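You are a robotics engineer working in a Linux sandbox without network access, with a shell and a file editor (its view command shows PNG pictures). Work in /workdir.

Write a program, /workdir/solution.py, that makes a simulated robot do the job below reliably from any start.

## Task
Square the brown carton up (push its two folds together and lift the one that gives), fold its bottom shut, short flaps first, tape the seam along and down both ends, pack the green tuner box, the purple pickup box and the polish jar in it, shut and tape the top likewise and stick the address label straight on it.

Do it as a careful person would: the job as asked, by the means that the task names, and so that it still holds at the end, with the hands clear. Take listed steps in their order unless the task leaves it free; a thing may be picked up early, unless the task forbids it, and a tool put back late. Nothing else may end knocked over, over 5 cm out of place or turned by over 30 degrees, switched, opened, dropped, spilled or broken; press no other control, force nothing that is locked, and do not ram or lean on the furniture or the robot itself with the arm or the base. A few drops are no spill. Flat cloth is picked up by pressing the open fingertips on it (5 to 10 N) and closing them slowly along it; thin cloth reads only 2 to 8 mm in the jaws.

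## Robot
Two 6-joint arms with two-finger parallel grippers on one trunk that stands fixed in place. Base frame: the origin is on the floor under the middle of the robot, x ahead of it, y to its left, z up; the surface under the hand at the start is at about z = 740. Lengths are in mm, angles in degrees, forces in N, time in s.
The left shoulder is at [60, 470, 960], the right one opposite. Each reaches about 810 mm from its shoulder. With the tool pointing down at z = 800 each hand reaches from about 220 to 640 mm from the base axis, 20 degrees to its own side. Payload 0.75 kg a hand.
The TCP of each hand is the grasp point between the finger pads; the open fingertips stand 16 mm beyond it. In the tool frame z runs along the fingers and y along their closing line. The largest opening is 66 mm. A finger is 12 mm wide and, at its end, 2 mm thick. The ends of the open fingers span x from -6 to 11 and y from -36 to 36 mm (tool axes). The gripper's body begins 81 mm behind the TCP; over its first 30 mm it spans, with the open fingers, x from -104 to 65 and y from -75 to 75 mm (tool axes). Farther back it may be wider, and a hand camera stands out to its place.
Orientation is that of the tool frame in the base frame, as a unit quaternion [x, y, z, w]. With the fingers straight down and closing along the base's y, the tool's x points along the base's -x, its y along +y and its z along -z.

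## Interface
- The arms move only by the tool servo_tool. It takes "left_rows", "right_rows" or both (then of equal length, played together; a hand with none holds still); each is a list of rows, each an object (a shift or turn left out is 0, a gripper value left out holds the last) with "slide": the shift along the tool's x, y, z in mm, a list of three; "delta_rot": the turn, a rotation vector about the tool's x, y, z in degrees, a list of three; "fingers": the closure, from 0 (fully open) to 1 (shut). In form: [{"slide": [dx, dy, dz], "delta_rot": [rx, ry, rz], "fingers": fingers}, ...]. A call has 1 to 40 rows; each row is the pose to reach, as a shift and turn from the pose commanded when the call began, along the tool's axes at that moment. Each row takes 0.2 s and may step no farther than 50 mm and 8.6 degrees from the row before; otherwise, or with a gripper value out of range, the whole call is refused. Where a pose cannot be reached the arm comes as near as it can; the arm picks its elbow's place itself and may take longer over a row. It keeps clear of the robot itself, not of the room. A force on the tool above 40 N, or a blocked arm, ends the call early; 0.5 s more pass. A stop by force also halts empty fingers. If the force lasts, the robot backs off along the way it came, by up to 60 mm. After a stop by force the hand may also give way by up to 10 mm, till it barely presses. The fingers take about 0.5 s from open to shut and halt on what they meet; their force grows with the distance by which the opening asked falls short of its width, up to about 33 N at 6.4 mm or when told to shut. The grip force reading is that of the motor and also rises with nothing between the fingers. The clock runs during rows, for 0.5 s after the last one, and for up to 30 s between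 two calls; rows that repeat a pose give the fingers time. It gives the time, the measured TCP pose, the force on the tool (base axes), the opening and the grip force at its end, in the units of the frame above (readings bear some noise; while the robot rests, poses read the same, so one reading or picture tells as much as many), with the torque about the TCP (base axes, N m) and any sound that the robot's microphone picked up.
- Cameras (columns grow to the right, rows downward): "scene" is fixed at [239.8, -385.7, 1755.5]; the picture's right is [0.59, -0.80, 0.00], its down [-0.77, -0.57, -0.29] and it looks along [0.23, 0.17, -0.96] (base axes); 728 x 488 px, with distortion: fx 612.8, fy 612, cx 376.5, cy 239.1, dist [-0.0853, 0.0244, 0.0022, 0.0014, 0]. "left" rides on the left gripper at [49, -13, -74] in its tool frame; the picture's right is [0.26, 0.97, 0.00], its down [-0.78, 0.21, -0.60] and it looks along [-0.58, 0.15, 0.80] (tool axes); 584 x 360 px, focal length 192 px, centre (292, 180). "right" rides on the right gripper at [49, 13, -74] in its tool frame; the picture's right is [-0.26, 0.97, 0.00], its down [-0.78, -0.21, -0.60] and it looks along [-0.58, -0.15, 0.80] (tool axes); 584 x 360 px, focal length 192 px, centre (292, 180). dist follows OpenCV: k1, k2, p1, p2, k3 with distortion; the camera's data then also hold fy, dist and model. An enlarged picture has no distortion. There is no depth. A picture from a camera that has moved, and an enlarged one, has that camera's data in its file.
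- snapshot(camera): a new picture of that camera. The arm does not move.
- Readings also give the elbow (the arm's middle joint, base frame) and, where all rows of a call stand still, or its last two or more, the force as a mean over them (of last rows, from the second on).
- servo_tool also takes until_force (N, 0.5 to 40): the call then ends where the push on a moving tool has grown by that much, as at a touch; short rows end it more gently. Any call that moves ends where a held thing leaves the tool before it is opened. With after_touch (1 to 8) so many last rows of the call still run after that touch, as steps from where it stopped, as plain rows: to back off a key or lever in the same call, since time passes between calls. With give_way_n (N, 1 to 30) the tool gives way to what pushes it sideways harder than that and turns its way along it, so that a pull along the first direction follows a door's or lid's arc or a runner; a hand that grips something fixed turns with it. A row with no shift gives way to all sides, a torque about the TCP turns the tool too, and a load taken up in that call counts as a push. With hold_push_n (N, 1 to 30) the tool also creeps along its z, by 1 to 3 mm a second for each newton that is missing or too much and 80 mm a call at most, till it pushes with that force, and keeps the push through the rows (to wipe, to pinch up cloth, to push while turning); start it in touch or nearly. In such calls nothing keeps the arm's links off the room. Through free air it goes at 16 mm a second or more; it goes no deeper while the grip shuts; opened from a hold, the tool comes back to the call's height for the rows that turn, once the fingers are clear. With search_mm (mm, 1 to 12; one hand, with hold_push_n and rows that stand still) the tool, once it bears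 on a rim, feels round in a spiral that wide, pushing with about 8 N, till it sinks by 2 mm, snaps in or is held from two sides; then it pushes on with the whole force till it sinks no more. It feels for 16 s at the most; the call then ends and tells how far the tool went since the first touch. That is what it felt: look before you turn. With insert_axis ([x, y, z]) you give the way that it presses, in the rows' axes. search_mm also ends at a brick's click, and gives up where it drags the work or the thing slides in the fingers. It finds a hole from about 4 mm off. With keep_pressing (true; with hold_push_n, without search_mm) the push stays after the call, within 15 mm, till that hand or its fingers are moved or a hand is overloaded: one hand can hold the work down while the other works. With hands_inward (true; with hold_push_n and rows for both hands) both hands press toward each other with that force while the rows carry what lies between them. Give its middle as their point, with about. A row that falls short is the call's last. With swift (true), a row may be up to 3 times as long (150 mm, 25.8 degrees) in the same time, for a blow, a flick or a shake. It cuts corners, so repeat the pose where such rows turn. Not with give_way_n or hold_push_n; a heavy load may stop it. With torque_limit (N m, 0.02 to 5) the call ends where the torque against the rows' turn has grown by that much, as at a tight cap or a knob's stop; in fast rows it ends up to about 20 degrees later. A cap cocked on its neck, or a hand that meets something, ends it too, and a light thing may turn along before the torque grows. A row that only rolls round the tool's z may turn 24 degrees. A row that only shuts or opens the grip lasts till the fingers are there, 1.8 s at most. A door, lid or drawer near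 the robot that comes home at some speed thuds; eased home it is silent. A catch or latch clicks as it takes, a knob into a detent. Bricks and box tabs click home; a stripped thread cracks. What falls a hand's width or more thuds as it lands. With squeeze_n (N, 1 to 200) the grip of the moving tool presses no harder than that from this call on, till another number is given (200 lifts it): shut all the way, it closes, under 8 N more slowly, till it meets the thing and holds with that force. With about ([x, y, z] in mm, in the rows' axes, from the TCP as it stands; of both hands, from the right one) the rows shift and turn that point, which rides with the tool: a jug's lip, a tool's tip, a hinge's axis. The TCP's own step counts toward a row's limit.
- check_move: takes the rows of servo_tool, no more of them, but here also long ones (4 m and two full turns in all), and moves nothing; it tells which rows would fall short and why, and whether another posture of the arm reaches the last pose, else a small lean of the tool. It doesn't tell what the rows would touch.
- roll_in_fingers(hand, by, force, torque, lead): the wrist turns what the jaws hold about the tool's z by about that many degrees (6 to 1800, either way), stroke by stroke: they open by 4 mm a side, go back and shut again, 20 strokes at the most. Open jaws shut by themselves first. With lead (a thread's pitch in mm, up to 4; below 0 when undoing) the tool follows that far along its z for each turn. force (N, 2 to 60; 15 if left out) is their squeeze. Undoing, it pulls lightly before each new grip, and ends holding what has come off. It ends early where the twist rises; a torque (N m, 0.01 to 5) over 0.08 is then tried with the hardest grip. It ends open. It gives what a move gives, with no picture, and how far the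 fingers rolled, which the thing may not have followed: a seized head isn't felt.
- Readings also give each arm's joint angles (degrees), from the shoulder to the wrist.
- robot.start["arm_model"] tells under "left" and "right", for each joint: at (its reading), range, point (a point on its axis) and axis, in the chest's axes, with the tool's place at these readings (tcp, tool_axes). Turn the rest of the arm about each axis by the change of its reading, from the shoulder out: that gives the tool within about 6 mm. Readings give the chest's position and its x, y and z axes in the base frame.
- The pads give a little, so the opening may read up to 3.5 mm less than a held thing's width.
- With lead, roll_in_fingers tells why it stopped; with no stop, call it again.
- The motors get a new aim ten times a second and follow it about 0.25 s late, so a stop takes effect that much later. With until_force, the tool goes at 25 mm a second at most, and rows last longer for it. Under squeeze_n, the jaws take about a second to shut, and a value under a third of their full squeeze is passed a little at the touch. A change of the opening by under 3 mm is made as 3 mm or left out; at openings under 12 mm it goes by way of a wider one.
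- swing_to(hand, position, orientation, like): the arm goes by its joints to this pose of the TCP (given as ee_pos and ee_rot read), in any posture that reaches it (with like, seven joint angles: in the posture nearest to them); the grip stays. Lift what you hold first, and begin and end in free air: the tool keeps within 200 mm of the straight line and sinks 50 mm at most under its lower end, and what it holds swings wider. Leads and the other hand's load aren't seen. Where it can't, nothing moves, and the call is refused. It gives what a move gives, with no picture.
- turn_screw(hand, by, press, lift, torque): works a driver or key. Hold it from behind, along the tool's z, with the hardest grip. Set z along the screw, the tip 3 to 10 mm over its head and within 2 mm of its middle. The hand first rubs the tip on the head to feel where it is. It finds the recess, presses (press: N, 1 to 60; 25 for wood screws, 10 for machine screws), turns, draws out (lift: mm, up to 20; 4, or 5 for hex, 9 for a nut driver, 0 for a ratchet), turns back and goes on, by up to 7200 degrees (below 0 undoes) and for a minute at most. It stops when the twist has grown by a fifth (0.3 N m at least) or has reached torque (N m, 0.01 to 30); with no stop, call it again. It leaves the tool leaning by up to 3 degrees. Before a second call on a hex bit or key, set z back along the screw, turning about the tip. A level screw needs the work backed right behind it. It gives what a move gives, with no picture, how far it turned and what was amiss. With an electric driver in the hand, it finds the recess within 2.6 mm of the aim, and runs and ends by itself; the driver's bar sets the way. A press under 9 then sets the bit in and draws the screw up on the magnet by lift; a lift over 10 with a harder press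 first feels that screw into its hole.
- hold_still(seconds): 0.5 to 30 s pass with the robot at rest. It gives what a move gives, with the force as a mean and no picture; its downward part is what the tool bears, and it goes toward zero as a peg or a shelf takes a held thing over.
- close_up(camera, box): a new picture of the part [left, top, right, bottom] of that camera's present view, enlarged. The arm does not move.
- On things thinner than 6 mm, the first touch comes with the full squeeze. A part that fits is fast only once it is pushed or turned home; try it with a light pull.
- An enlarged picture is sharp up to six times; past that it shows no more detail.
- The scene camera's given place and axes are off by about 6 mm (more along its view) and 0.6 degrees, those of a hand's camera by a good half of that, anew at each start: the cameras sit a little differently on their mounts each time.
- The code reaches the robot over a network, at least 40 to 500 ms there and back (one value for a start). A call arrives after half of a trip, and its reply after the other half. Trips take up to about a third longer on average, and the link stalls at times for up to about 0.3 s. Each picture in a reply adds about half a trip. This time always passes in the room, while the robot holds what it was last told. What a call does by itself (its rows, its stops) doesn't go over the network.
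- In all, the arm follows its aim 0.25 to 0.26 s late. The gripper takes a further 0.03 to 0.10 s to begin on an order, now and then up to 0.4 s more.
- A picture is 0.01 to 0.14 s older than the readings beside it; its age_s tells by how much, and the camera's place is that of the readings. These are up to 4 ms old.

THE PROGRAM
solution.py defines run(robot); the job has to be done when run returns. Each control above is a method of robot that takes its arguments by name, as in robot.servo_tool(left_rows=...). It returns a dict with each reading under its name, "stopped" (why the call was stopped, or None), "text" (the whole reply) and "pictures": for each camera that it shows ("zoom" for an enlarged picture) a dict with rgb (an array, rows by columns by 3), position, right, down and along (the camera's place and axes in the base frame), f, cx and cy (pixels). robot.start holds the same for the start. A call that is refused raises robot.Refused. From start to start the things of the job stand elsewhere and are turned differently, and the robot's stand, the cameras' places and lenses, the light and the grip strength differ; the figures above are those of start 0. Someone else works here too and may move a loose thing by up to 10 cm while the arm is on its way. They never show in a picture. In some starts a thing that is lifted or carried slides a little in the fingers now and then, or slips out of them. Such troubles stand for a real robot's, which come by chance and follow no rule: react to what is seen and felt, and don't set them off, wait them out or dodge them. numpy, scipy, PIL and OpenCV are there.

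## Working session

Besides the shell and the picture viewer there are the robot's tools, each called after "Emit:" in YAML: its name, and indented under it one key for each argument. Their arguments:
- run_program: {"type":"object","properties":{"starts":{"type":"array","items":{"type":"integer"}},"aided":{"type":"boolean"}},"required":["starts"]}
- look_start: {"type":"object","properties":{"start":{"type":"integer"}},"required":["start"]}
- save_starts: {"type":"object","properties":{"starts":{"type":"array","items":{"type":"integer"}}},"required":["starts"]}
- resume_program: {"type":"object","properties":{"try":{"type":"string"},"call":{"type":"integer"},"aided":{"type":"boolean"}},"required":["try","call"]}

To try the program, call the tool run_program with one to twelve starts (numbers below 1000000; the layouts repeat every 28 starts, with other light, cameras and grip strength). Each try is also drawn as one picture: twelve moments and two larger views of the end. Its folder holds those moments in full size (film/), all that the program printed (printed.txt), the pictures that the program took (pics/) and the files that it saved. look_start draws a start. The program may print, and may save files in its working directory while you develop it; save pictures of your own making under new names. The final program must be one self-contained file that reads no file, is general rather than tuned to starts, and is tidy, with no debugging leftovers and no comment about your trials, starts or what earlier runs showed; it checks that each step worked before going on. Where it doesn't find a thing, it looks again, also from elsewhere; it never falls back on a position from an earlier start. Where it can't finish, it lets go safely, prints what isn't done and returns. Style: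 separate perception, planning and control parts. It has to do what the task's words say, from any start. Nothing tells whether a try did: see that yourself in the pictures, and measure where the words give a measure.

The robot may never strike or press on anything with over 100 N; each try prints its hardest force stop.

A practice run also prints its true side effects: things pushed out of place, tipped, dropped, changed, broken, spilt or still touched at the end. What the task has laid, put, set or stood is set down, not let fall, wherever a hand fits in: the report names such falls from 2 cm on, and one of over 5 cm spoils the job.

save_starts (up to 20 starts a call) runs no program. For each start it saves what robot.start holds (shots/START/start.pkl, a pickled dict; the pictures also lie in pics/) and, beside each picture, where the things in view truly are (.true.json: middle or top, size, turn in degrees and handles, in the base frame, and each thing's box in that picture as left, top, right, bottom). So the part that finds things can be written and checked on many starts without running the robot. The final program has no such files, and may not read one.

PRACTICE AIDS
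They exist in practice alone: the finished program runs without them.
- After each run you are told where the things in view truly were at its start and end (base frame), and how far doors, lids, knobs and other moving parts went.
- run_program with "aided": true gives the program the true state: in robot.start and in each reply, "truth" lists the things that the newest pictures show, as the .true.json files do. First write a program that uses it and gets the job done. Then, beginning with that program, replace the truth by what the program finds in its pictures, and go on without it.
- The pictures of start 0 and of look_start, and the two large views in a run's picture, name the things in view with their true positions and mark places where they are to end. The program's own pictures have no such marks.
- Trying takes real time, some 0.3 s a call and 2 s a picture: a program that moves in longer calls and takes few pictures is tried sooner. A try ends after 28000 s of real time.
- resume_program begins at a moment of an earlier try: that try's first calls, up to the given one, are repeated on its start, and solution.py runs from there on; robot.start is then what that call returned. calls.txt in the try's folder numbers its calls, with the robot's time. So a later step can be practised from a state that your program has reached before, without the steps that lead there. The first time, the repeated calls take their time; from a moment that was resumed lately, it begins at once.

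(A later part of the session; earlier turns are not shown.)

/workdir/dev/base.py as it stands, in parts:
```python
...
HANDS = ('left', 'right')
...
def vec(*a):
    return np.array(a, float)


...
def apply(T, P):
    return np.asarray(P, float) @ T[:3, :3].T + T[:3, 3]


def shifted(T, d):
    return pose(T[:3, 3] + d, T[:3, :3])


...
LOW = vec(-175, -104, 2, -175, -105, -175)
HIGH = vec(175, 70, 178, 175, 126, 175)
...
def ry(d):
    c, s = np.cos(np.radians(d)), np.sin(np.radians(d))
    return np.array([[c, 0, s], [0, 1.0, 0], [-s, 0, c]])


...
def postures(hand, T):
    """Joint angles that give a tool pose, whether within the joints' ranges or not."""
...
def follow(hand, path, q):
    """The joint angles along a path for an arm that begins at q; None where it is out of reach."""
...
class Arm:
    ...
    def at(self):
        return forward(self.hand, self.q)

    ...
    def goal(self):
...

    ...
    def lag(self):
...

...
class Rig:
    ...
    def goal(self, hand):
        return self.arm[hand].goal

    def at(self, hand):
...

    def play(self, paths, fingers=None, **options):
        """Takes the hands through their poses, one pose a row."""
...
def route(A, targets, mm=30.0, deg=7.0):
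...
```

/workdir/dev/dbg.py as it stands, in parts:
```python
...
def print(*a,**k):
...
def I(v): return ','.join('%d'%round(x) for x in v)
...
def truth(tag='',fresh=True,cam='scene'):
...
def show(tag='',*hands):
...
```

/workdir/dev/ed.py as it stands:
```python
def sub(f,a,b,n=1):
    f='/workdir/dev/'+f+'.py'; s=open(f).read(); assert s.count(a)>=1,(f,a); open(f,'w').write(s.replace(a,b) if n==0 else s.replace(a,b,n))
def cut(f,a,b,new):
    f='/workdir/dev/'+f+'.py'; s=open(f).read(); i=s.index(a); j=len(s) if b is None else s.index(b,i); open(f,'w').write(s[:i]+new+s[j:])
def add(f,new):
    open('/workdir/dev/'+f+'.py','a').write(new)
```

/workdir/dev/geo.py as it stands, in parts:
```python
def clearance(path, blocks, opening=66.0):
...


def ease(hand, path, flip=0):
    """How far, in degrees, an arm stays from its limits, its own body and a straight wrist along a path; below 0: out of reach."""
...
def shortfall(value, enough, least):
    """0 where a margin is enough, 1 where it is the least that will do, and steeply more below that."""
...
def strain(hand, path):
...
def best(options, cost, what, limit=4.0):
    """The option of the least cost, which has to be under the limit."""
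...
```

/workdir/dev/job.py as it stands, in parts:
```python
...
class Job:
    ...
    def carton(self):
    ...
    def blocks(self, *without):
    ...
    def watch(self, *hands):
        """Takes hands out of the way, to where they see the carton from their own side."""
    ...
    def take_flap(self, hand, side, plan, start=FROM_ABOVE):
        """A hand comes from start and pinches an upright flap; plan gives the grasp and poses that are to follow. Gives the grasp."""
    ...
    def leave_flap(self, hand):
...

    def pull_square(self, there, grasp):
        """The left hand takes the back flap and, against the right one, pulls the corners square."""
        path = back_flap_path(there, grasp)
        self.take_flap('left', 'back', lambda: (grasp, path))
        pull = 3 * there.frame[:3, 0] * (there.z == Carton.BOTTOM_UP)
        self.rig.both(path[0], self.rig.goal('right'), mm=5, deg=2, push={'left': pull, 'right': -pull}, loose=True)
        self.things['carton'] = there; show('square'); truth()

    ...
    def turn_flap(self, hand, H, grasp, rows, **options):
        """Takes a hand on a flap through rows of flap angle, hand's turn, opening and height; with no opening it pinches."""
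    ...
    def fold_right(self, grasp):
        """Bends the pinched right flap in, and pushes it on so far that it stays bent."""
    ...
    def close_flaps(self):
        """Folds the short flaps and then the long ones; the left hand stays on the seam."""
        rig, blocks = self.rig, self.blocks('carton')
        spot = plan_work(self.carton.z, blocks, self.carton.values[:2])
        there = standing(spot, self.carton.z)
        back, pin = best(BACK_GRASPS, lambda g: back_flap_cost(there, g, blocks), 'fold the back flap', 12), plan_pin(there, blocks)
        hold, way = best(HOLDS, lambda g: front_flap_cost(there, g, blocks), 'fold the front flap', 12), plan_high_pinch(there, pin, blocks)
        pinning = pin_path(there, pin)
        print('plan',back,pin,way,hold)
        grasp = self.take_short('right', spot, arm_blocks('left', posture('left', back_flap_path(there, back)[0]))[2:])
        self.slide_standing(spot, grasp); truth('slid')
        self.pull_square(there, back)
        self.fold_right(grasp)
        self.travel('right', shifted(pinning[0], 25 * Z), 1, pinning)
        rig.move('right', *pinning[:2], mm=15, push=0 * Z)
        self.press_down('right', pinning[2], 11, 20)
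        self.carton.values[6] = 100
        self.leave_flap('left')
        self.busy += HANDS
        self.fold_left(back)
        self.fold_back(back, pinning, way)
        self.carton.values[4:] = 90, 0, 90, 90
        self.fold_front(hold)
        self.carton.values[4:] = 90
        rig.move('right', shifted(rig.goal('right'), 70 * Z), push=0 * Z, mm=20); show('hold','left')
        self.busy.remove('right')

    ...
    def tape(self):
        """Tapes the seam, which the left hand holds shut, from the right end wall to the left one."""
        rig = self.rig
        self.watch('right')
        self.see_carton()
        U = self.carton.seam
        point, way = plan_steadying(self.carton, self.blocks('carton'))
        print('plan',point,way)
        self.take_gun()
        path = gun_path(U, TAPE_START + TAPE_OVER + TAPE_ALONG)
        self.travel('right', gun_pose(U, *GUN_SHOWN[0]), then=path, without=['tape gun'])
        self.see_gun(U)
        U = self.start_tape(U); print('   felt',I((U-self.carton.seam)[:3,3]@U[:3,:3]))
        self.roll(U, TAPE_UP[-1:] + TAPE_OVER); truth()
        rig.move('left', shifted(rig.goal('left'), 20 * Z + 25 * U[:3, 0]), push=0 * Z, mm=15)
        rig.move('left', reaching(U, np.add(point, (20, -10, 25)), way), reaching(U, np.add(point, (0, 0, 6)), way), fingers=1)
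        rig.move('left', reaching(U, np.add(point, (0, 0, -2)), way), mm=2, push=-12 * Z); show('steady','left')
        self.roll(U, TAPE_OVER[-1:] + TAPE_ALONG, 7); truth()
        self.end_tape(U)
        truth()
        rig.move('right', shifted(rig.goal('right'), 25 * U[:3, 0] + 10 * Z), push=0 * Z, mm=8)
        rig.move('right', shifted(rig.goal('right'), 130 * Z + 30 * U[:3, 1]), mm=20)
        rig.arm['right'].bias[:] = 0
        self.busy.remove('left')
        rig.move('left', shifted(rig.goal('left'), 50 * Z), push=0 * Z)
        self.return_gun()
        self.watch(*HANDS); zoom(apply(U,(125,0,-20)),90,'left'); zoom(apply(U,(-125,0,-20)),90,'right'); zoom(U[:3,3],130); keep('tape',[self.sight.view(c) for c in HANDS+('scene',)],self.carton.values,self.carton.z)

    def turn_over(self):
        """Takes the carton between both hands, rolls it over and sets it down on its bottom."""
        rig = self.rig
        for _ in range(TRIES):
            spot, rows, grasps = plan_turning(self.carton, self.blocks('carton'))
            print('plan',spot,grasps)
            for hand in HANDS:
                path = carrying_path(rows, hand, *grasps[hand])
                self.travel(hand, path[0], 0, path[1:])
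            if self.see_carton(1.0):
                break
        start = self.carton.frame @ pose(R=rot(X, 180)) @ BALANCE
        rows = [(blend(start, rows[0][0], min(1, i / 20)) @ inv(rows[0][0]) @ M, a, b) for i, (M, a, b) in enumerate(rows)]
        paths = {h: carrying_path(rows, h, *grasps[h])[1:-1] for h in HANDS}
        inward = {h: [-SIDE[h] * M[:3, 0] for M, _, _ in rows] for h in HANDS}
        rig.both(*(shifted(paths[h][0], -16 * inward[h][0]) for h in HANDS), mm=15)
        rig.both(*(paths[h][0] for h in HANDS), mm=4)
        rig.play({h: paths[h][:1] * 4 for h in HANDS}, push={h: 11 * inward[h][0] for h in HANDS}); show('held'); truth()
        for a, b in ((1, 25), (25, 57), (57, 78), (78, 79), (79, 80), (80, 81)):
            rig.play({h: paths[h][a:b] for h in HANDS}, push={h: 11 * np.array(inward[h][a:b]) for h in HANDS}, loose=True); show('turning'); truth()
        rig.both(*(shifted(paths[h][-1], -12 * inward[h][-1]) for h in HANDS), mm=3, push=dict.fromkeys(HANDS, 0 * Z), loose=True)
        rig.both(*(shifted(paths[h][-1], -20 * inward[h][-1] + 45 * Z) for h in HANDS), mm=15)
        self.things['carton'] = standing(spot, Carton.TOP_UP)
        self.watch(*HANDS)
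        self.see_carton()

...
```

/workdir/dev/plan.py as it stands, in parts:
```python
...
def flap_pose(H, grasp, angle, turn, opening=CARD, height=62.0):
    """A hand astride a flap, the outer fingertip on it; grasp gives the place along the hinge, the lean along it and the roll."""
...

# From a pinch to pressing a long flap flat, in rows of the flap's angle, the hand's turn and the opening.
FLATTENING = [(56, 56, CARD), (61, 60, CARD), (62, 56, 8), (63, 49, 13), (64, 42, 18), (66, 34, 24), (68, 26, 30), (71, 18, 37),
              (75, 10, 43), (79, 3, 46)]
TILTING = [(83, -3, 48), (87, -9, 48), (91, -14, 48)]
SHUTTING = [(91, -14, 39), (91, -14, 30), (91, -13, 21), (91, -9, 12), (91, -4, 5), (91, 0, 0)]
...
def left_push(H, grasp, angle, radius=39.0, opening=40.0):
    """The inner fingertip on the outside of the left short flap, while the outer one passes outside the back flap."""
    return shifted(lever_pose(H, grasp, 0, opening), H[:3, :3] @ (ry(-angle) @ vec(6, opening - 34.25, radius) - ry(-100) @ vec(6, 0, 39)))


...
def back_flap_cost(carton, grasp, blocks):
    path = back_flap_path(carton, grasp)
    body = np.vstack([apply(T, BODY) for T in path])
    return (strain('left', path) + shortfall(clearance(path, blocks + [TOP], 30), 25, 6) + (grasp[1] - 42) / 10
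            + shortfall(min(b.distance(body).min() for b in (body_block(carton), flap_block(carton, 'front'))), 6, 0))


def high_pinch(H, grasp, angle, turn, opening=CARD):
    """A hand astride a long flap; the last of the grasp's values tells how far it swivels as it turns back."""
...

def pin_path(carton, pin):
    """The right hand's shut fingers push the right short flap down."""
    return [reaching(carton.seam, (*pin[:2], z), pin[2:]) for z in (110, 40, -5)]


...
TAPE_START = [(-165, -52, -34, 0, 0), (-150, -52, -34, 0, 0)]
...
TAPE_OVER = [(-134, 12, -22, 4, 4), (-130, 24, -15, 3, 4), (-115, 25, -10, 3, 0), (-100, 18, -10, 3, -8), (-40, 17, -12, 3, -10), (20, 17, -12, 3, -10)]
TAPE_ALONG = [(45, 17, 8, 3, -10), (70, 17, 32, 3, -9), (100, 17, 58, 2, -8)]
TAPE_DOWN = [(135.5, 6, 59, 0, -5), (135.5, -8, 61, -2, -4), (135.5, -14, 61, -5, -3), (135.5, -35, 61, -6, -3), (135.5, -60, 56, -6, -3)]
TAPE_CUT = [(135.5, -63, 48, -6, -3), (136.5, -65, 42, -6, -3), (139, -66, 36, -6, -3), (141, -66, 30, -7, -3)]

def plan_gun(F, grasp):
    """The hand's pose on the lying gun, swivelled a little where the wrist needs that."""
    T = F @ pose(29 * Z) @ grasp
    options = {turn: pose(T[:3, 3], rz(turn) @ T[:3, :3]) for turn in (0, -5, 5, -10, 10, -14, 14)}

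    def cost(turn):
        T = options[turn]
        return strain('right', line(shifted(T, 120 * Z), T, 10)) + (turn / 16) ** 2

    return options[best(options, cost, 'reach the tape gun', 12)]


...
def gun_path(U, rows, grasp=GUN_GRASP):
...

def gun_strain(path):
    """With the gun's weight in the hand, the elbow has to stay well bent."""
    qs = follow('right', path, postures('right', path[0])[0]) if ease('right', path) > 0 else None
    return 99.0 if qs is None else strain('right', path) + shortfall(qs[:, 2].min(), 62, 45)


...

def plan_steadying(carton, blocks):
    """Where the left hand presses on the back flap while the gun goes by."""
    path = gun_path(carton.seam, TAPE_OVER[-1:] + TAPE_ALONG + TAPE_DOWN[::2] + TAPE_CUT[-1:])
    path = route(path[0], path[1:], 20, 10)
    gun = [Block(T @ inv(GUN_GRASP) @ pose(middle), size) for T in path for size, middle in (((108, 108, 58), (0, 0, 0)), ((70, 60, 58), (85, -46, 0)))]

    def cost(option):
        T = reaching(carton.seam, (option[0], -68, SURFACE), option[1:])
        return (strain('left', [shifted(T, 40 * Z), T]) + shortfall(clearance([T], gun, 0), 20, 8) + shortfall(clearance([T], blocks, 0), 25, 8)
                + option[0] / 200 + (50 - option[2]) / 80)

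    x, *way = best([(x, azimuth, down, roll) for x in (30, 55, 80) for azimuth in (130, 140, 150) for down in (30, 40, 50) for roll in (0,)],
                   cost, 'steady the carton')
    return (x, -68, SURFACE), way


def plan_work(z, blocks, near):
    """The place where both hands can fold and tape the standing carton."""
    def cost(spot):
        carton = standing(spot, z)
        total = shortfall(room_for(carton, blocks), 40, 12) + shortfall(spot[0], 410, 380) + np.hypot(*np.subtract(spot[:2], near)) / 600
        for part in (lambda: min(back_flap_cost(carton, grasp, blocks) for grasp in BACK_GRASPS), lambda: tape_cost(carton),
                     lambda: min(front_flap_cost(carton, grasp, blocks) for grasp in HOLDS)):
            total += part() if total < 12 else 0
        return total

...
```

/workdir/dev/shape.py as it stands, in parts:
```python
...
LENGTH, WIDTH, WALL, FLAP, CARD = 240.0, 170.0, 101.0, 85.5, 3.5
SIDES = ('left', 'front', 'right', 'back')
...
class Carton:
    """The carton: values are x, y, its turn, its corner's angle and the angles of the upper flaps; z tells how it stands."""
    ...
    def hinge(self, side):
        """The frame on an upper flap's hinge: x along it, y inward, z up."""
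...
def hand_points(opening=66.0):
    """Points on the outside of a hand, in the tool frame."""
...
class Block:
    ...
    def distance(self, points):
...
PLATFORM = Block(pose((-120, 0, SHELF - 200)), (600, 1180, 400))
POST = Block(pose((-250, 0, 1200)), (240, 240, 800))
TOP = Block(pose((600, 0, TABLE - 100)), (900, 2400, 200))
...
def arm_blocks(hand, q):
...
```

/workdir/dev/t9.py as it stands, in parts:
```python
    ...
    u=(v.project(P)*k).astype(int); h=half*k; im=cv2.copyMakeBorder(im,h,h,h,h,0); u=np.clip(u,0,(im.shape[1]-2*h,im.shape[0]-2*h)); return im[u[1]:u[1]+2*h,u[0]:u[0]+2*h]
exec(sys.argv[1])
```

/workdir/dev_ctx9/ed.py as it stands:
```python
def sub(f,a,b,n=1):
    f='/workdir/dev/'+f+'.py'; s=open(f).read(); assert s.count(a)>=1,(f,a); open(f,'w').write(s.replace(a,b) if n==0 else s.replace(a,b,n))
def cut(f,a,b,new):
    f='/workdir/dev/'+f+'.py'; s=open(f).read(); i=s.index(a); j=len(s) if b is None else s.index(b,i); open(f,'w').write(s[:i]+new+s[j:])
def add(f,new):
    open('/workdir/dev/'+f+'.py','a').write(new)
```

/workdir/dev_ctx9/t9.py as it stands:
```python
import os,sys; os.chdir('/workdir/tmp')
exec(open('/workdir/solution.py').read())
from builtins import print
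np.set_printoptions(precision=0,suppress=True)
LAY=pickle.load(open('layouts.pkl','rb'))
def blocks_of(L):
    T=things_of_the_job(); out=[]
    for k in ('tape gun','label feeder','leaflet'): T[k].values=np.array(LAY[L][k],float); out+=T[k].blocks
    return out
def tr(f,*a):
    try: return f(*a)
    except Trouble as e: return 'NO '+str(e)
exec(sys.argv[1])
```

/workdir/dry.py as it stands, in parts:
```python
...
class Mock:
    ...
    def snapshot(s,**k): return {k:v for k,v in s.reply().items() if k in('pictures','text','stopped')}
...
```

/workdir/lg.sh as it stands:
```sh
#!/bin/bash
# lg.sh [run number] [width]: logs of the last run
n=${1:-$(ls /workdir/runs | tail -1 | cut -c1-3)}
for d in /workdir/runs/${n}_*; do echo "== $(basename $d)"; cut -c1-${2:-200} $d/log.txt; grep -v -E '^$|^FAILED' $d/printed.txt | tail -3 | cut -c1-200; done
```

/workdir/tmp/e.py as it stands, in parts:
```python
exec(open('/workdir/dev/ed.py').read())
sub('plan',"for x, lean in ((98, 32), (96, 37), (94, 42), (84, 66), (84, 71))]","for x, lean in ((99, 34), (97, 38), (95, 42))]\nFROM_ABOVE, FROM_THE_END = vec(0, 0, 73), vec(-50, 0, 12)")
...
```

```bash
cd /workdir; cat > tmp/p1.py <<'E'
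exec(open('/workdir/dev/ed.py').read())
sub('plan',"ry(-angle) @ vec(6, opening - 34.25, radius)","ry(-angle) @ vec(6, 0.75 * opening - 24.25, radius)")
cut('plan',"TAPE_DOWN = ","\n\n\ndef plan_gun","""TAPE_DOWN = [(135.5, 6, 59, 0, -5), (135.5, -8, 61, -2, -4), (135.5, -14, 61, -4, -3), (135.5, -30, 60, -4, -3), (135.5, -46, 56, -4, -3)]
TAPE_CUT = [(136, -48, 44, -4, -3), (138, -52, 37, -4, -3), (138, -60, 37, -4, -3), (138, -67, 37, -4, -3), (139, -74, 39, -4, -3)]""")
cut('plan',"def gun_strain","def plan_steadying",'''def bent_strain(path):
    """Where the right hand bears a weight or has to press, its elbow has to stay well bent."""
    path = path[:1] + route(path[0], path[1:], 60, 15)
    margin_left = ease('right', path)
    if margin_left <= 0:
        return 99.0
    return shortfall(margin_left, 20, 3) + shortfall(follow('right', path, postures('right', path[0])[0])[:, 2].min(), 62, 45)


def tape_cost(carton):
    return bent_strain(gun_path(carton.seam, TAPE_START[:1] + TAPE_OVER[1::2] + TAPE_ALONG + TAPE_DOWN[::2] + TAPE_CUT[-1:]))


def pressing_cost(carton):
    return bent_strain([high_pinch(carton.hinge('back'), (-97, -52, 180, -25), *row) for row in FLATTENING[::3] + TILTING[::2] + SHUTTING[-1:]])


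''')
sub('plan',"""lambda: tape_cost(carton),
""","""lambda: pressing_cost(carton), lambda: tape_cost(carton),
""")
sub('plan',"total += part() if total < 12 else 0","total += part() if total < 8 else 4")
sub('plan',"""    return (strain('left', path) + shortfall(clearance(path, blocks + [TOP], 30), 25, 6) + (grasp[1] - 42) / 10""","""    return (strain('left', path[:1] + route(path[0], path[1:], 80, 16)) + shortfall(clearance(path, blocks + [TOP], 30), 25, 6) + (grasp[1] - 42) / 10""")
sub('plan',"def pin_path(",'''def plan_spreading(carton, blocks):
    """The left hand's grasp on the front flap, to bend that outward."""
    H = carton.hinge('front')

    def cost(grasp):
        path = [flap_pose(H, grasp, 0, 0, height=135)] + [flap_pose(H, grasp, *row) for row in SPREADING[::2]]
        return strain('left', path) + shortfall(clearance(path, blocks, 46), 40, 10) + abs(grasp[0]) / 300

    return best([(along, lean, roll) for along in (-65, -35) for lean in (-40, -25, -10) for roll in (0, 180)], cost, 'spread the front flap', 12)


def pin_path(''')
sub('plan',"# From a pinch to pressing","""# A long flap that leans in by only a degree or two bars the short ones; bent out this way, it stays at SPREAD.
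SPREAD = -4.0
SPREADING = [(a, a, CARD, 62) for a in (0, -5, -10, -15, -19, -19, -12, SPREAD)]

# From a pinch to pressing""")
sub('job',"    def pull_square(self","""    def spread(self, side, grasp):
        \"\"\"The left hand bends the long flap that it has pinched outward.\"\"\"
        self.turn_flap('left', self.carton.hinge(side), grasp, SPREADING)
        self.carton.values[4 + SIDES.index(side)] = SPREAD; truth('spread')

    def pull_square(self""")
sub('job',"        self.things['carton'] = there; show('square'); truth()","        self.carton.values[:4] = there.values[:4]; show('square'); truth()")
sub('job',"""        self.pull_square(there, back)
""","""        front = plan_spreading(there, blocks + arm_blocks('right', rig.arm['right'].q)[2:]); print('plan',front)
        self.spread('front', self.take_flap('left', 'front', lambda: (front, [flap_pose(there.hinge('front'), front, 0, 0)])))
        self.leave_flap('left')
        self.pull_square(there, back)
        self.spread('back', back)
""")
sub('job',"self.carton.values[4:] = 90, 0, 90, 90","self.carton.values[[4, 6, 7]] = 90")
sub('job',"push=-12 * Z); show('steady'","push=-16 * Z); show('steady'")
sub('job',"""        for a, b in ((1, 25), (25, 57), (57, 78), (78, 79), (79, 80), (80, 81)):
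            rig.play({h: paths[h][a:b] for h in HANDS}, push={h: 11 * np.array(inward[h][a:b]) for h in HANDS}, loose=True); show('turning'); truth()
""","""        for a, b in ((1, 5), (5, 12), (12, 19), (19, 25), (25, 57), (57, 64), (64, 71), (71, 77), (77, 79), (79, 80), (80, 81)):
            rig.play({h: paths[h][a:b] for h in HANDS}, push={h: 11 * np.array(inward[h][a:b]) for h in HANDS}, loose=True); held_at(b)
            if b > 70 and max(rig.arm[h].lag[2] for h in HANDS) < -5: break
        paths = {h: [shifted(rig.goal(h), -rig.arm[h].lag[2] * Z)] for h in HANDS}
""")
add('dbg','''
def held_at(tag):
    rig=JOB.rig; rig.robot.snapshot(camera='scene'); t=TRUTH['brown carton']
    print('  held',tag,'C',I(t['centre']),t['yaw'],t['tilt'],*['| %d lag %s F %s'%(apply(rig.at(h),(0,0,16))[2]-t['centre'][2],I(rig.arm[h].lag),I(rig.arm[h].force)) for h in HANDS])
''')
E
python3 tmp/p1.py; ./mk.py survey; python3 dev/t9.py "
import time
for L in (4,16,18,19,12,20,9,26):
  b=blocks_of(L); t=time.time()
  for z in (Carton.BOTTOM_UP,Carton.TOP_UP):
    s=tr(plan_work,z,b,(410,-160))
    if isinstance(s,str): print(L,s); continue
    c=standing(s,z); pin=tr(plan_pin,c,b); print('  ',L,tr(plan_spreading,c,b),pin,tr(plan_high_pinch,c,pin,b),'%.1f'%(time.time()-t))
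"; cat all.sh
```

```text
plan work (420, -160, 37) 0.9
   4 NO no way to spread the front flap (-83, 40, 0, 42, 180) (-88, -68, 180, -10) 6.0
plan work (440, -180, 44) 1.2
   4 NO no way to spread the front flap (-83, 40, 0, 42, 180) (-97, -60, 180, -18) 12.1
plan work (420, -160, 37) 0.9
   16 NO no way to spread the front flap (-83, 40, 0, 42, 180) (-88, -68, 180, -10) 6.1
plan work (440, -180, 44) 1.2
   16 NO no way to spread the front flap (-83, 40, 0, 42, 180) (-97, -60, 180, -18) 12.6
plan work (400, -220, 30) 1.5
   18 NO no way to spread the front flap (-83, 40, 0, 42, 180) (-88, -68, 180, -10) 5.7
plan work (400, -220, 37) 1.9
   18 NO no way to spread the front flap (-83, 40, 0, 42, 180) (-88, -68, 180, -10) 11.5
plan work (400, -180, 37) 1.0
   19 NO no way to spread the front flap (-83, 40, 0, 42, 180) (-88, -68, 180, -10) 5.9
plan work (420, -180, 44) 1.4
   19 NO no way to spread the front flap (-83, 40, 0, 42, 180) (-97, -52, 180, -10) 11.9
plan work (420, -160, 37) 0.9
   12 NO no way to spread the front flap (-83, 40, 0, 42, 180) (-88, -68, 180, -10) 6.0
plan work (440, -180, 44) 1.2
   12 NO no way to spread the front flap (-83, 40, 0, 42, 180) (-97, -60, 180, -18) 12.2
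plan work (420, -160, 37) 0.9
   20 NO no way to spread the front flap (-83, 40, 0, 42, 180) (-88, -68, 180, -10) 6.1
plan work (440, -180, 44) 1.2
   20 NO no way to spread the front flap (-83, 40, 0, 42, 180) (-97, -60, 180, -18) 12.2
plan work (420, -160, 37) 0.9
   9 NO no way to spread the front flap (-83, 40, 0, 42, 180) (-88, -68, 180, -10) 5.9
plan work (440, -180, 44) 1.2
   9 NO no way to spread the front flap (-83, 40, 0, 42, 180) (-97, -60, 180, -18) 12.0
plan work (420, -160, 37) 0.9
   26 NO no way to spread the front flap (-83, 40, 0, 42, 180) (-88, -68, 180, -10) 6.0
plan work (440, -180, 44) 1.2
   26 NO no way to spread the front flap (-83, 40, 0, 42, 180) (-97, -60, 180, -18) 12.1
#!/bin/bash
./mk.py survey,clear_table,square_up,stand_up,close_flaps,tape,turn_over,move_to_work,pack,close_flaps,tape,label "$@"
```

```bash
cd /workdir; cat > tmp/why.txt <<'E'
def why(hand,path,flip=0):
    path=path[:1]+route(path[0],path[1:],40,10)
    first=postures(hand,path[0]); qs=follow(hand,path,first[flip]) if first else None
    if qs is None: return 'far'
    P=np.vstack([apply(T,hand_points()) for T in path])
    v={'J%d:'%(i+1):np.minimum(qs[:,i]-LOW[i],HIGH[i]-qs[:,i]).min() for i in range(6)}
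    v.update(elb=qs[:,2].min()-18,fold=160-qs[:,2].max(),w=np.abs(qs[:,4]).min()-4,pl=PLATFORM.distance(P).min()-8,po=POST.distance(P).min(),st=60-np.abs(np.diff(qs,axis=0)).max())
    k=min(v,key=v.get); return '%s%d'%(k,v[k])+('/%d'%qs[:,2].min() if qs[:,2].min()<62 else '')
E
python3 - <<'E'
s=open('/workdir/dev/t9.py').read()
if 'def why' not in s: open('/workdir/dev/t9.py','w').write(s.replace('exec(sys.argv[1])',open('/workdir/tmp/why.txt').read()+'exec(sys.argv[1])'))
E
python3 dev/t9.py "
for s,z in (((420,-160,37),Carton.BOTTOM_UP),((400,-220,30),Carton.BOTTOM_UP),((440,-180,44),Carton.TOP_UP),((400,-220,37),Carton.TOP_UP)):
  c=standing(s,z); H=c.hinge('front'); print(s,z)
  for along in (-80,-50):
    print(along,*['%-12s'%why('left',[flap_pose(H,(along,lean,0),0,0,height=135)]+[flap_pose(H,(along,lean,0),*r) for r in SPREADING[::2]]) for lean in (-25,-40,-50,-60,-70)])
    print(along,*['%-12s'%why('left',[flap_pose(H,(along,lean,0),0,0,height=135),flap_pose(H,(along,lean,0),0,0),flap_pose(H,(along,lean,0),-19,0)]) for lean in (-25,-40,-50,-60,-70)])
"
```

```text
(420, -160, 37) 876.5
-80 far          elb-3/14     J2:29/50     w20          w16         
-80 far          elb-3/14     elb32/50     w20          w16         
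-50 far          far          elb13/31     w22/53       w15         
-50 far          far          elb13/31     w22/53       w15         
(400, -220, 30) 876.5
-80 far          far          elb7/25      w19/51       w10         
-80 far          far          elb7/25      w19/51       w10         
-50 far          far          far          elb14/32     w11/52      
-50 far          far          far          elb14/32     w11/52      
(440, -180, 44) 793.5
-80 far          far          J2:6/26      J2:15/49     J2:18/60    
-80 far          far          J2:17/42     J2:21/57     J2:21       
-50 far          far          far          J2:5/29      J2:11/47    
-50 far          far          far          J2:14/43     J2:16/55    
(400, -220, 37) 793.5
-80 far          far          elb4/22      J2:14/48     J2:17/59    
-80 far          far          J2:16/37     J2:20/55     w20         
-50 far          far          far          J2:3/26      J2:10/46    
-50 far          far          far          J2:12/38     J2:14/53    
```

```bash
cd /workdir; cat > tmp/p2.py <<'E'
exec(open('/workdir/dev/ed.py').read())
cut('plan','def plan_spreading','def pin_path(','''def plan_spreading(carton, blocks):
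    """The right hand's grasp on the front flap, to bend that outward."""
    H = carton.hinge('front')

    def cost(grasp):
        path = [flap_pose(H, grasp, 0, 0, height=135)] + [flap_pose(H, grasp, *row) for row in SPREADING[::2]]
        return strain('right', path) + shortfall(clearance(path, blocks, 46), 40, 10) + abs(grasp[0]) / 300 + abs(grasp[1]) / 100

    return best([(along, lean, roll) for along in (0, 30, 55) for lean in (0, 15, 30) for roll in (0, 180)], cost, 'spread the front flap', 12)


''')
cut('job',"    def spread(self","    def pull_square","""    def spread(self, hand, side, grasp):
        \"\"\"Bends a pinched long flap outward.\"\"\"
        self.turn_flap(hand, self.carton.hinge(side), grasp, SPREADING)
        self.carton.values[4 + SIDES.index(side)] = SPREAD; truth('spread')

    def spread_front(self):
        def plan():
            grasp = plan_spreading(self.carton, self.blocks('carton')); print('plan',grasp)
            return grasp, [flap_pose(self.carton.hinge('front'), grasp, *row) for row in SPREADING[::4]]

        self.watch('left')
        self.spread('right', 'front', self.take_flap('right', 'front', plan))
        self.leave_flap('right')

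""")
cut('job',"        front = plan_spreading(there","        self.fold_right(grasp)","""        self.pull_square(there, back)
        self.spread('left', 'back', back)
""")
sub('job',"""        rig, blocks = self.rig, self.blocks('carton')
        spot = plan_work(""","""        rig, blocks = self.rig, self.blocks('carton')
        if self.carton.z == Carton.TOP_UP:
            self.spread_front()
        spot = plan_work(""")
E
python3 tmp/p2.py; ./mk.py survey; python3 dev/t9.py "
for s in ((440,-180,44),(400,-220,37),(420,-180,44)): print(tr(plan_spreading,standing(s,Carton.TOP_UP),blocks_of(4)))
"; ./mk.py turn_over,move_to_work,pack,close_flaps,tape,label @69_32:tape; grep -n -m3 "" runs/069_start32/calls.txt; sed -n '60,64p' runs/069_start32/calls.txt
```

```text
(0, 0, 0)
(0, 0, 0)
(0, 0, 0)
resume /workdir/runs/069_start32 state n 281 first call 1 2.2 s servo_tool
1:1 2.2 s servo_tool
2:2 3.0 s swing_to
3:3 7.2 s servo_tool
60 128.4 s servo_tool
61 129.6 s servo_tool
62 130.9 s servo_tool
63 132.1 s servo_tool
64 132.2 s snapshot
```

Emit:
resume_program:
  try: "069_start32"
  call: 281
  aided: true

```text
start 32: the program ran to its end; ended at 763 s after 205 calls; force stops 0; side effects: parts carton right top is still touched; picture: runs/070_start32/film.png
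truly, at the start (base frame, mm): brown carton middle [445.0, -115.0, 742.0], turned -90.0 degrees; green tuner box middle [444.0, 108.0, 757.0], turned 102.0 degrees; brown carton inside top [400.0, -115.0, 828.0], turned -90.0 degrees; purple pickup box middle [332.0, 126.0, 759.0], turned 155.0 degrees; polish jar middle [353.0, 249.0, 761.0], turned -56.0 degrees; address label middle [516.0, 125.0, 815.0], turned -90.0 degrees; brown carton front bottom flap middle [351.0, -115.0, 742.0], turned to 0.0 degrees (shut 90.0, open 0.0); brown carton left bottom flap middle [355.0, -80.0, 749.0], turned to 0.0 degrees (shut 90.0, open 0.0); brown carton left wall middle [445.0, -80.0, 749.0], turned to 2.0 degrees (shut 90.0, open 0.0); brown carton back bottom flap middle [351.0, -285.0, 752.0], turned to 0.0 degrees (shut 90.0, open 0.0); brown carton back wall middle [445.0, -285.0, 752.0], turned to 178.0 degrees (shut 90.0, open 0.0); brown carton front top flap middle [539.0, -115.0, 742.0], turned to 0.0 degrees (shut 90.0, open 0.0); brown carton left top flap middle [535.0, -80.0, 749.0], turned to 0.0 degrees (shut 90.0, open 0.0); brown carton back top flap middle [539.0, -285.0, 752.0], turned to 0.0 degrees (shut 90.0, open 0.0); label feeder middle [576.0, 125.0, 777.0], turned -90.0 degrees; leaflet middle [784.0, -200.0, 873.0], turned -90.0 degrees
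truly, at the end (base frame, mm): brown carton middle [561.0, -152.0, 792.0], turned -63.0 degrees; green tuner box middle [462.0, -153.0, 764.0], turned -64.0 degrees; purple pickup box middle [464.0, -154.0, 800.0], turned 115.0 degrees; polish jar middle [508.0, -246.0, 768.0], turned 160.0 degrees; address label middle [516.0, 125.0, 815.0], turned -90.0 degrees; brown carton right top flap middle [520.0, -265.0, 838.0], turned to 91.9 degrees (shut 90.0, open 0.0); brown carton right wall middle [540.0, -302.0, 792.0], turned to 88.0 degrees (shut 90.0, open 0.0); brown carton front top flap middle [562.0, -151.0, 886.0], turned to -1.2 degrees (shut 90.0, open 0.0); brown carton right bottom flap middle [520.0, -265.0, 745.0], turned to 89.7 degrees (shut 90.0, open 0.0); brown carton front bottom flap middle [522.0, -171.0, 742.0], turned to 90.0 degrees (shut 90.0, open 0.0); brown carton back top flap middle [409.0, -236.0, 886.0], turned to 0.1 degrees (shut 90.0, open 0.0); brown carton back wall middle [409.0, -236.0, 792.0], turned to 92.0 degrees (shut 90.0, open 0.0); brown carton back bottom flap middle [447.0, -217.0, 742.0], turned to 90.0 degrees (shut 90.0, open 0.0); brown carton left bottom flap middle [450.0, -123.0, 745.0], turned to 89.7 degrees (shut 90.0, open 0.0); brown carton left top flap middle [429.0, -86.0, 882.0], turned to 1.0 degrees (shut 90.0, open 0.0); brown carton left wall middle [429.0, -86.0, 792.0], turned to 88.0 degrees (shut 90.0, open 0.0)
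truly, parts that move: brown carton front bottom flap turns from 90 (shut) to 0 (open) degrees: 0 at the start, 0 to 90.3 on the way, 90 at the end; brown carton left bottom flap turns from 90 (shut) to 0 (open) degrees: 0 at the start, 0 to 90 on the way, 89.7 at the end; brown carton left wall turns from 90 (shut) to 0 (open) degrees: 2 at the start, 2 to 88 on the way, 88 at the end; brown carton back bottom flap turns from 90 (shut) to 0 (open) degrees: 0 at the start, 0 to 90.3 on the way, 90 at the end; brown carton back wall turns from 90 (shut) to 0 (open) degrees: 178 at the start, 92 to 178 on the way, 92 at the end; brown carton front top flap turns from 90 (shut) to 0 (open) degrees: 0 at the start, -2.5 to 4.4 on the way, -1.2 at the end; brown carton left top flap turns from 90 (shut) to 0 (open) degrees: 0 at the start, -1.3 to 7.5 on the way, 1 at the end; brown carton back top flap turns from 90 (shut) to 0 (open) degrees: 0 at the start, -1.9 to 2.1 on the way, 0.1 at the end
FAILED close_flaps Trouble('the front flap could not be taken')
```

```bash
cd /workdir; ./lg.sh 070 200; ls runs/070_start32/pics | tail -22 | tr '\n' ' '
```

```text
== 070_start32
plan (420, -130, 20) {'left': (20, 35, 180), 'right': (50, 20, 0)}
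   see #286 0.77 430,-163,47,87,90,90,90,89 err 2,-11,0,-1
[held] #289 t=491 | L 340,-78,867 lag 0,0,-1 F -14,18,3 w 66 | R 524,-254,861 lag 1,1,-1 F 34,-4,-3 w 66 q 12,56,43,33,104,56
     ~  C 368,-219,876 y-40.0 t90; wall 88; Blrfb 90,90,90,90; Tlrfb -1,0,-,1
  held 5 C 366,-218,876 -40.0 90 | 28 lag 0,1,-2 F -5,-3,-7 | 20 lag 1,2,0 F 6,-11,-6
  held 12 C 345,-185,882 -57.0 90 | 39 lag 1,2,-1 F -1,0,-6 | 28 lag 1,0,2 F 26,-8,-4
  held 19 C 330,-150,900 -73.0 90 | 40 lag 2,1,-3 F -12,19,4 | 26 lag 1,-1,2 F 17,-11,-7
  held 25 C 325,-122,916 -87.0 90 | 39 lag 2,1,-3 F -9,14,4 | 25 lag 1,0,1 F 10,-12,-10
  held 57 C 502,-120,981 -91.0 89 | -34 lag 3,1,-4 F -10,16,4 | -28 lag 0,0,1 F 12,-12,-9
  held 64 C 500,-110,946 -84.0 90 | -35 lag 3,2,-2 F 8,6,-8 | -26 lag 1,1,-1 F -8,-14,4
  held 71 C 496,-98,910 -77.0 90 | -33 lag 1,1,-2 F 7,4,-7 | -24 lag 1,0,-2 F -10,-14,5
    305 heard: thud
  held 77 C 488,-92,792 -71.0 90 | 55 lag 1,2,-2 F -3,13,-4 | 64 lag 1,-1,-3 F -9,-12,5
  held 79 C 489,-93,792 -71.0 90 | 41 lag 0,3,-9 F -11,24,12 | 45 lag 0,1,-6 F -6,-16,7
   see #315 0.95 411,-129,19,92,2,3,2,4 err 8,-12,-1,4
     ~ turn_over done #316 t=528 cpu 9: C 487,-90,792 y-70.0 t90; wall 87; Blrfb 89,-,-,-; Tlrfb 1,1,3,1
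plan work (440, -180, 44) 1.2
   see #321 0.92 411,-129,19,92,2,3,0,4 err 8,-11,-1,4
   see #329 0.94 441,-175,41,93,3,4,-2,4 err 9,-11,-1,5
     ~ move_to_work done #330 t=551 cpu 8: C 500,-107,792 y-48.0 t90; wall 87; Blrfb -,89,90,90; Tlrfb 1,0,3,1
plan pack polis 0,0,26 9,49,-87 0.1
   see #341 0.96 441,-175,41,92,3,2,-2,3 err 9,-12,-1,5
[put] #345 t=579 | R 485,-227,757 lag -1,1,1 F -3,-2,4 w 66
   in 479,-219,748 [473.0, -213.0, 768.0]
plan pack green 0,0,26 -26,0,-97 0.1
   see #358 0.85 441,-175,41,92,3,1,-2,4 err 9,-11,-1,5
[put] #362 t=609 | R 407,-137,756 lag 0,1,1 F 4,3,4 w 66
   in 410,-139,748 [405.0, -134.0, 764.0]
plan pack purpl 0,0,26 50,0,-87 0.1
   see #375 0.86 441,-175,41,93,3,1,-2,4 err 9,-12,-1,5
[put] #379 t=634 | R 406,-134,793 lag -2,1,0 F 3,1,4 w 66
   in 410,-139,782 [407.0, -134.0, 800.0]
     ~ pack done #382 t=637 cpu 2: C 500,-107,792 y-48.0 t90; wall 87; Blrfb 89,89,90,90; Tlrfb 1,0,3,1
plan (0, 0, 0)
   see #387 0.97 441,-175,41,93,3,2,-1,4 err 9,-11,-1,5
     ~ spread C 496,-112,792 y-48.0 t90; wall 87; Blrfb 89,89,90,90; Tlrfb 1,0,3,-1
plan work (440, -180, 44) 1.1
plan (90, 45, 180) (-83, 40, 0, 42, 180) (-97, -60, 180, -18) (-97, -38, 0, 0)
   see #398 0.91 437,-180,41,93,2,-4,-2,4 err 8,-11,-1,5
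     ~ slid C 498,-110,792 y-46.0 t90; wall 87; Blrfb 89,89,90,90; Tlrfb 1,0,3,-1
   see #406 0.87 441,-179,43,93,2,-1,-1,4 err 9,-9,-1,5
[square] #409 t=674 | L 445,-60,917 lag 0,-1,-3 F -5,7,4 w 2 | R 540,-257,906 lag -1,3,0 F -5,-4,2 w 2
     ~  C 499,-111,792 y-46.0 t90; wall 87; Blrfb 89,89,90,90; Tlrfb 0,1,1,-1
     ~ spread C 499,-110,793 y-46.0 t90; wall 87; Blrfb 89,89,90,90; Tlrfb 0,1,-2,-1
[short] #413 t=682 | R 482,-193,835 lag -2,1,-4 F 1,1,8 w 55
     ~  C 500,-111,792 y-46.0 t90; wall 87; Blrfb 89,89,90,90; Tlrfb 0,98,-2,-1
[press 5] #421 t=695 | R 466,-270,829 lag 3,3,7 F -2,1,4 w 0
   see #427 0.91 445,-183,43,91,3,1,100,-1 err 10,-11,-1,3
[pushed] #430 t=706 | L 450,-74,867 lag 1,-5,8 F -12,16,2 w 66
     ~  C 561,-146,792 y-61.0 t90; wall 88; Blrfb 89,89,90,90; Tlrfb 7,102,-1,0
[pushed] #434 t=714 | L 442,-55,822 lag 4,-9,21 F -4,5,3 w 40
     ~  C 561,-146,792 y-61.0 t90; wall 88; Blrfb 89,89,90,90; Tlrfb 1,102,-1,0
[press 5] #439 t=717 | L 445,-58,824 lag 2,-7,19 F 0,2,-1 w 40
     ~ low C 561,-146,792 y-61.0 t90; wall 88; Blrfb 89,89,90,90; Tlrfb 1,102,-1,0
[24] #441 t=719 | L 440,-66,840 lag 2,-3,7 F -5,13,3 w 22
     ~  C 561,-146,792 y-61.0 t90; wall 88; Blrfb 89,89,90,90; Tlrfb 1,102,-1,0
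[56] #443 t=721 | L 441,-65,845 lag 2,-3,6 F -6,15,3 w 0 q 70,56,63,-78,56,45
     ~  C 561,-146,792 y-61.0 t90; wall 88; Blrfb 89,89,90,90; Tlrfb 1,102,-1,0
     ~ unpinned C 561,-147,792 y-62.0 t90; wall 88; Blrfb 89,89,90,90; Tlrfb 1,64,-1,0
[taken] #449 t=729 | L 441,-66,845 lag 2,-2,6 F -3,9,3 w 0 q 70,56,62,-78,56,45 | R 539,-224,885 lag 0,0,-1 F 22,1,-6 w 0
     ~  C 561,-147,792 y-62.0 t90; wall 88; Blrfb 89,89,90,90; Tlrfb 1,64,-1,0
[handed] #451 t=731 | L 389,-59,879 lag 0,-1,-1 F 6,-14,-6 w 26 | R 536,-227,878 lag 1,2,2 F 2,0,-4 w 0
     ~  C 561,-147,792 y-62.0 t90; wall 88; Blrfb 89,89,90,90; Tlrfb 1,65,-1,0
[flat] #453 t=736 | R 505,-247,843 lag 4,4,8 F -21,-4,9 w 48 q 7,56,58,51,99,72
     ~  C 559,-153,792 y-64.0 t90; wall 88; Blrfb 89,89,90,90; Tlrfb 1,97,-1,0
[press 7] #458 t=739 | R 506,-246,844 lag 2,3,7 F -2,-1,2 w 49 q 7,57,58,51,99,72
[flat] #459 t=741 | R 525,-237,830 lag 4,4,16 F 21,3,-4 w 0 q 7,57,59,54,92,60
     ~  C 561,-152,792 y-63.0 t90; wall 88; Blrfb 89,89,90,90; Tlrfb 1,100,-1,0
[press 7] #464 t=744 | R 527,-235,836 lag 2,2,10 F 5,2,-5 w 0 q 7,56,59,54,92,60
   see #469 0.64 0.63 490,-203,27,92,90,0,90,90 err 9,-13,0,4
   see #477 0.51 0.51 0.63 0.63 488,-203,26,92,90,2,90,90 err 8,-13,-1,4
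   see #485 0.52 0.52 0.64 0.64 488,-202,26,93,90,2,90,90 err 7,-13,-1,5
FAILED close_flaps #485 Trouble('the front flap could not be taken') take_flap:1875 < fold_front:1999 < close_flaps:2027 < run:2346
     ~ end C 561,-152,792 y-63.0 t90; wall 88; Blrfb 89,89,90,90; Tlrfb 1,91,-1,0
[end] #486 t=762 | L 452,72,1089 lag 1,0,0 F 4,-4,-3 w 46 | R 529,-236,841 lag 0,3,5 F 6,0,-2 w 0 q 7,56,59,55,92,60
515_scene.json 515_scene.png 517_left.json 517_left.png 518_right.json 518_right.png 519_scene.json 519_scene.png 521_left.json 521_left.png 522_right.json 522_right.png 523_scene.json 523_scene.png 525_left.json 525_left.png 526_right.json 526_right.png 527_scene.json 527_scene.png 528_scene.json 528_scene.png 
```

```bash
cd /workdir; grep -h -A16 "^\[square\]" runs/065_start32/log.txt | cut -c1-150 | head -18; grep -h -B1 -A8 "^\[short\]" runs/05[6-9]_start4[47]/log.txt runs/06[0-4]_start4[47]/log.txt 2>/dev/null | cut -c1-150 | tail -22; ls runs/070_start32/pics | grep -E "^(3[89]|4[0-6])" | grep png | tr '\n' ' '
```

```text
[square] #162 t=287 | L 443,-41,997 lag 2,0,0 F 10,-15,1 w 2 | R 539,-233,989 lag 0,0,-1 F -4,0,2 w 2
     ~  C 372,-213,877 y-45.0 t90; wall 89; Blrfb 0,0,1,0; Tlrfb -1,0,-,1
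[short] #164 t=292 | R 481,-172,920 lag 0,0,-6 F 2,2,9 w 56
     ~  C 368,-208,876 y-45.0 t90; wall 88; Blrfb 0,99,1,0; Tlrfb -1,0,-,1
[press 11] #169 t=303 | R 474,-243,922 lag 1,3,-2 F 1,-1,17 w 0
   see #175 0.89 437,-152,44,88,1,0,100,0 err 5,-9,-1,0
[pushed] #178 t=315 | L 440,-57,957 lag 3,0,1 F -10,12,4 w 66
     ~  C 367,-203,877 y-46.0 t90; wall 87; Blrfb 64,102,0,0; Tlrfb -1,0,5,-
[pushed] #182 t=322 | L 440,-32,913 lag 2,-6,13 F 2,-5,9 w 40
     ~  C 367,-202,876 y-46.0 t90; wall 87; Blrfb 126,101,0,0; Tlrfb -1,0,-,0
[press 5] #187 t=325 | L 442,-34,915 lag 1,-4,11 F 1,-2,4 w 40
     ~ low C 367,-202,876 y-46.0 t90; wall 87; Blrfb 122,101,0,0; Tlrfb -1,0,-,0
[24] #189 t=328 | L 442,-36,925 lag -5,-7,5 F -3,15,3 w 23
     ~  C 366,-203,876 y-45.0 t90; wall 87; Blrfb 115,101,0,11; Tlrfb -1,0,-,0
[56] #191 t=330 | L 434,-42,935 lag 4,0,-1 F -7,14,7 w 3
     ~  C 365,-206,876 y-44.0 t90; wall 87; Blrfb 96,101,0,51; Tlrfb -1,0,-,0
     ~ unpinned C 365,-206,876 y-44.0 t90; wall 87; Blrfb 96,93,0,52; Tlrfb -1,0,-,0
     ~  C 351,-226,876 y-43.0 t90; wall 87; Blrfb 101,51,-1,-1
   see #177 0.73 417,-165,46,89,50,-2,53,0 err 0,3,-1,2
plan (88, 45, 180) (-87, 30, -10, 55, 0) (-60, 60, 180)
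[low] #182 t=392 | L 422,-48,935 lag -2,0,-11 F -3,5,12 w 2 | R 456,-240,936 lag -2,0,-20 F 3,-1,26 w 0
     ~  C 355,-229,876 y-44.0 t90; wall 87; Blrfb 75,81,0,0
[42] #184 t=395 | L 416,-50,935 lag 5,4,-10 F -9,15,8 w 3
     ~  C 352,-233,876 y-46.0 t90; wall 90; Blrfb 86,85,5,36; Tlrfb 0,0,0,-1
[front] #190 t=415 | R 432,-235,923 lag 1,10,7 F 0,-10,17 w 0
--
     ~ slid C 323,-273,877 y-38.0 t90; wall 81; Blrfb 0,0,1,0; Tlrfb -,0,1,0
[short] #157 t=335 | R 440,-211,918 lag 1,-2,-4 F 0,3,9 w 56
     ~  C 329,-265,876 y-42.0 t90; wall 87; Blrfb 0,101,1,-1; Tlrfb -,0,0,2
   see #164 0.92 385,-199,48,87,-1,1,50,0 err -1,1,0,0
[short] #168 t=354 | R 379,-156,918 lag -2,1,-4 F 3,0,8 w 55
     ~  C 328,-266,876 y-43.0 t90; wall 87; Blrfb 101,53,-1,-1; Tlrfb 0,-,0,1
   see #175 0.80 392,-205,47,87,51,-2,54,-1 err 0,1,0,0
plan (88, 50, 180) (-83, 40, -10, 36, 180) (-60, 52, 180)
[press 11] #177 t=374 | R 424,-293,917 lag 2,3,2 F 1,-1,15 w 0
[press 20] #181 t=381 | L 390,-86,916 lag 2,-6,11 F 4,-6,19 w 16
     ~ low C 331,-267,876 y-43.0 t90; wall 87; Blrfb 121,106,-1,1; Tlrfb 0,0,1,0
[24] #183 t=383 | L 393,-85,925 lag -5,-9,4 F -2,16,18 w 16
     ~  C 331,-267,876 y-43.0 t90; wall 87; Blrfb 111,106,-1,14; Tlrfb 0,0,1,0
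381_left.png 382_right.png 383_scene.png 389_right.png 392_right.png 398_left.png 399_right.png 400_scene.png 406_right.png 409_right.png 415_left.png 416_right.png 417_scene.png 423_right.png 424_scene.png 427_left.png 428_right.png 429_scene.png 433_scene.png 438_left.png 439_right.png 440_scene.png 444_scene.png 446_left.png 447_right.png 448_scene.png 452_scene.png 454_scene.png 456_scene.png 467_left.png 468_right.png 469_scene.png 
```

```bash
cd /workdir; ls runs/070_start32/pics | grep png | awk -F_ '$1>=455 && $1<=490' | tr '\n' ' '; grep -n -E "^(42[2-9]|43[0-5]) " runs/070_start32/calls.txt | tr '\n' ';'; python3 - <<'E'
import cv2,numpy as np
d='/workdir/runs/070_start32/pics/'
a=cv2.imread(d+'467_left.png'); b=cv2.imread(d+'468_right.png')
im=np.vstack([cv2.resize(x,None,fx=1.7,fy=1.7,interpolation=cv2.INTER_CUBIC) for x in (a,b)])
cv2.imwrite('/workdir/tmp/m.jpg',(255*(im/255.)**0.75).astype(np.uint8))
E
```

```text
456_scene.png 467_left.png 468_right.png 469_scene.png 473_scene.png 477_scene.png 482_scene.png 484_scene.png 486_scene.png 488_scene.png 422:422 696.3 s servo_tool;423:423 697.5 s servo_tool;424:424 699.7 s servo_tool;425:425 699.8 s snapshot;426:426 699.9 s snapshot;427:427 700.0 s snapshot;428:428 701.6 s servo_tool;429:429 702.4 s servo_tool;430:430 706.5 s servo_tool;431:431 706.6 s snapshot;432:432 708.0 s servo_tool;433:433 709.2 s servo_tool;434:434 713.5 s servo_tool;435:435 713.5 s snapshot;
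```

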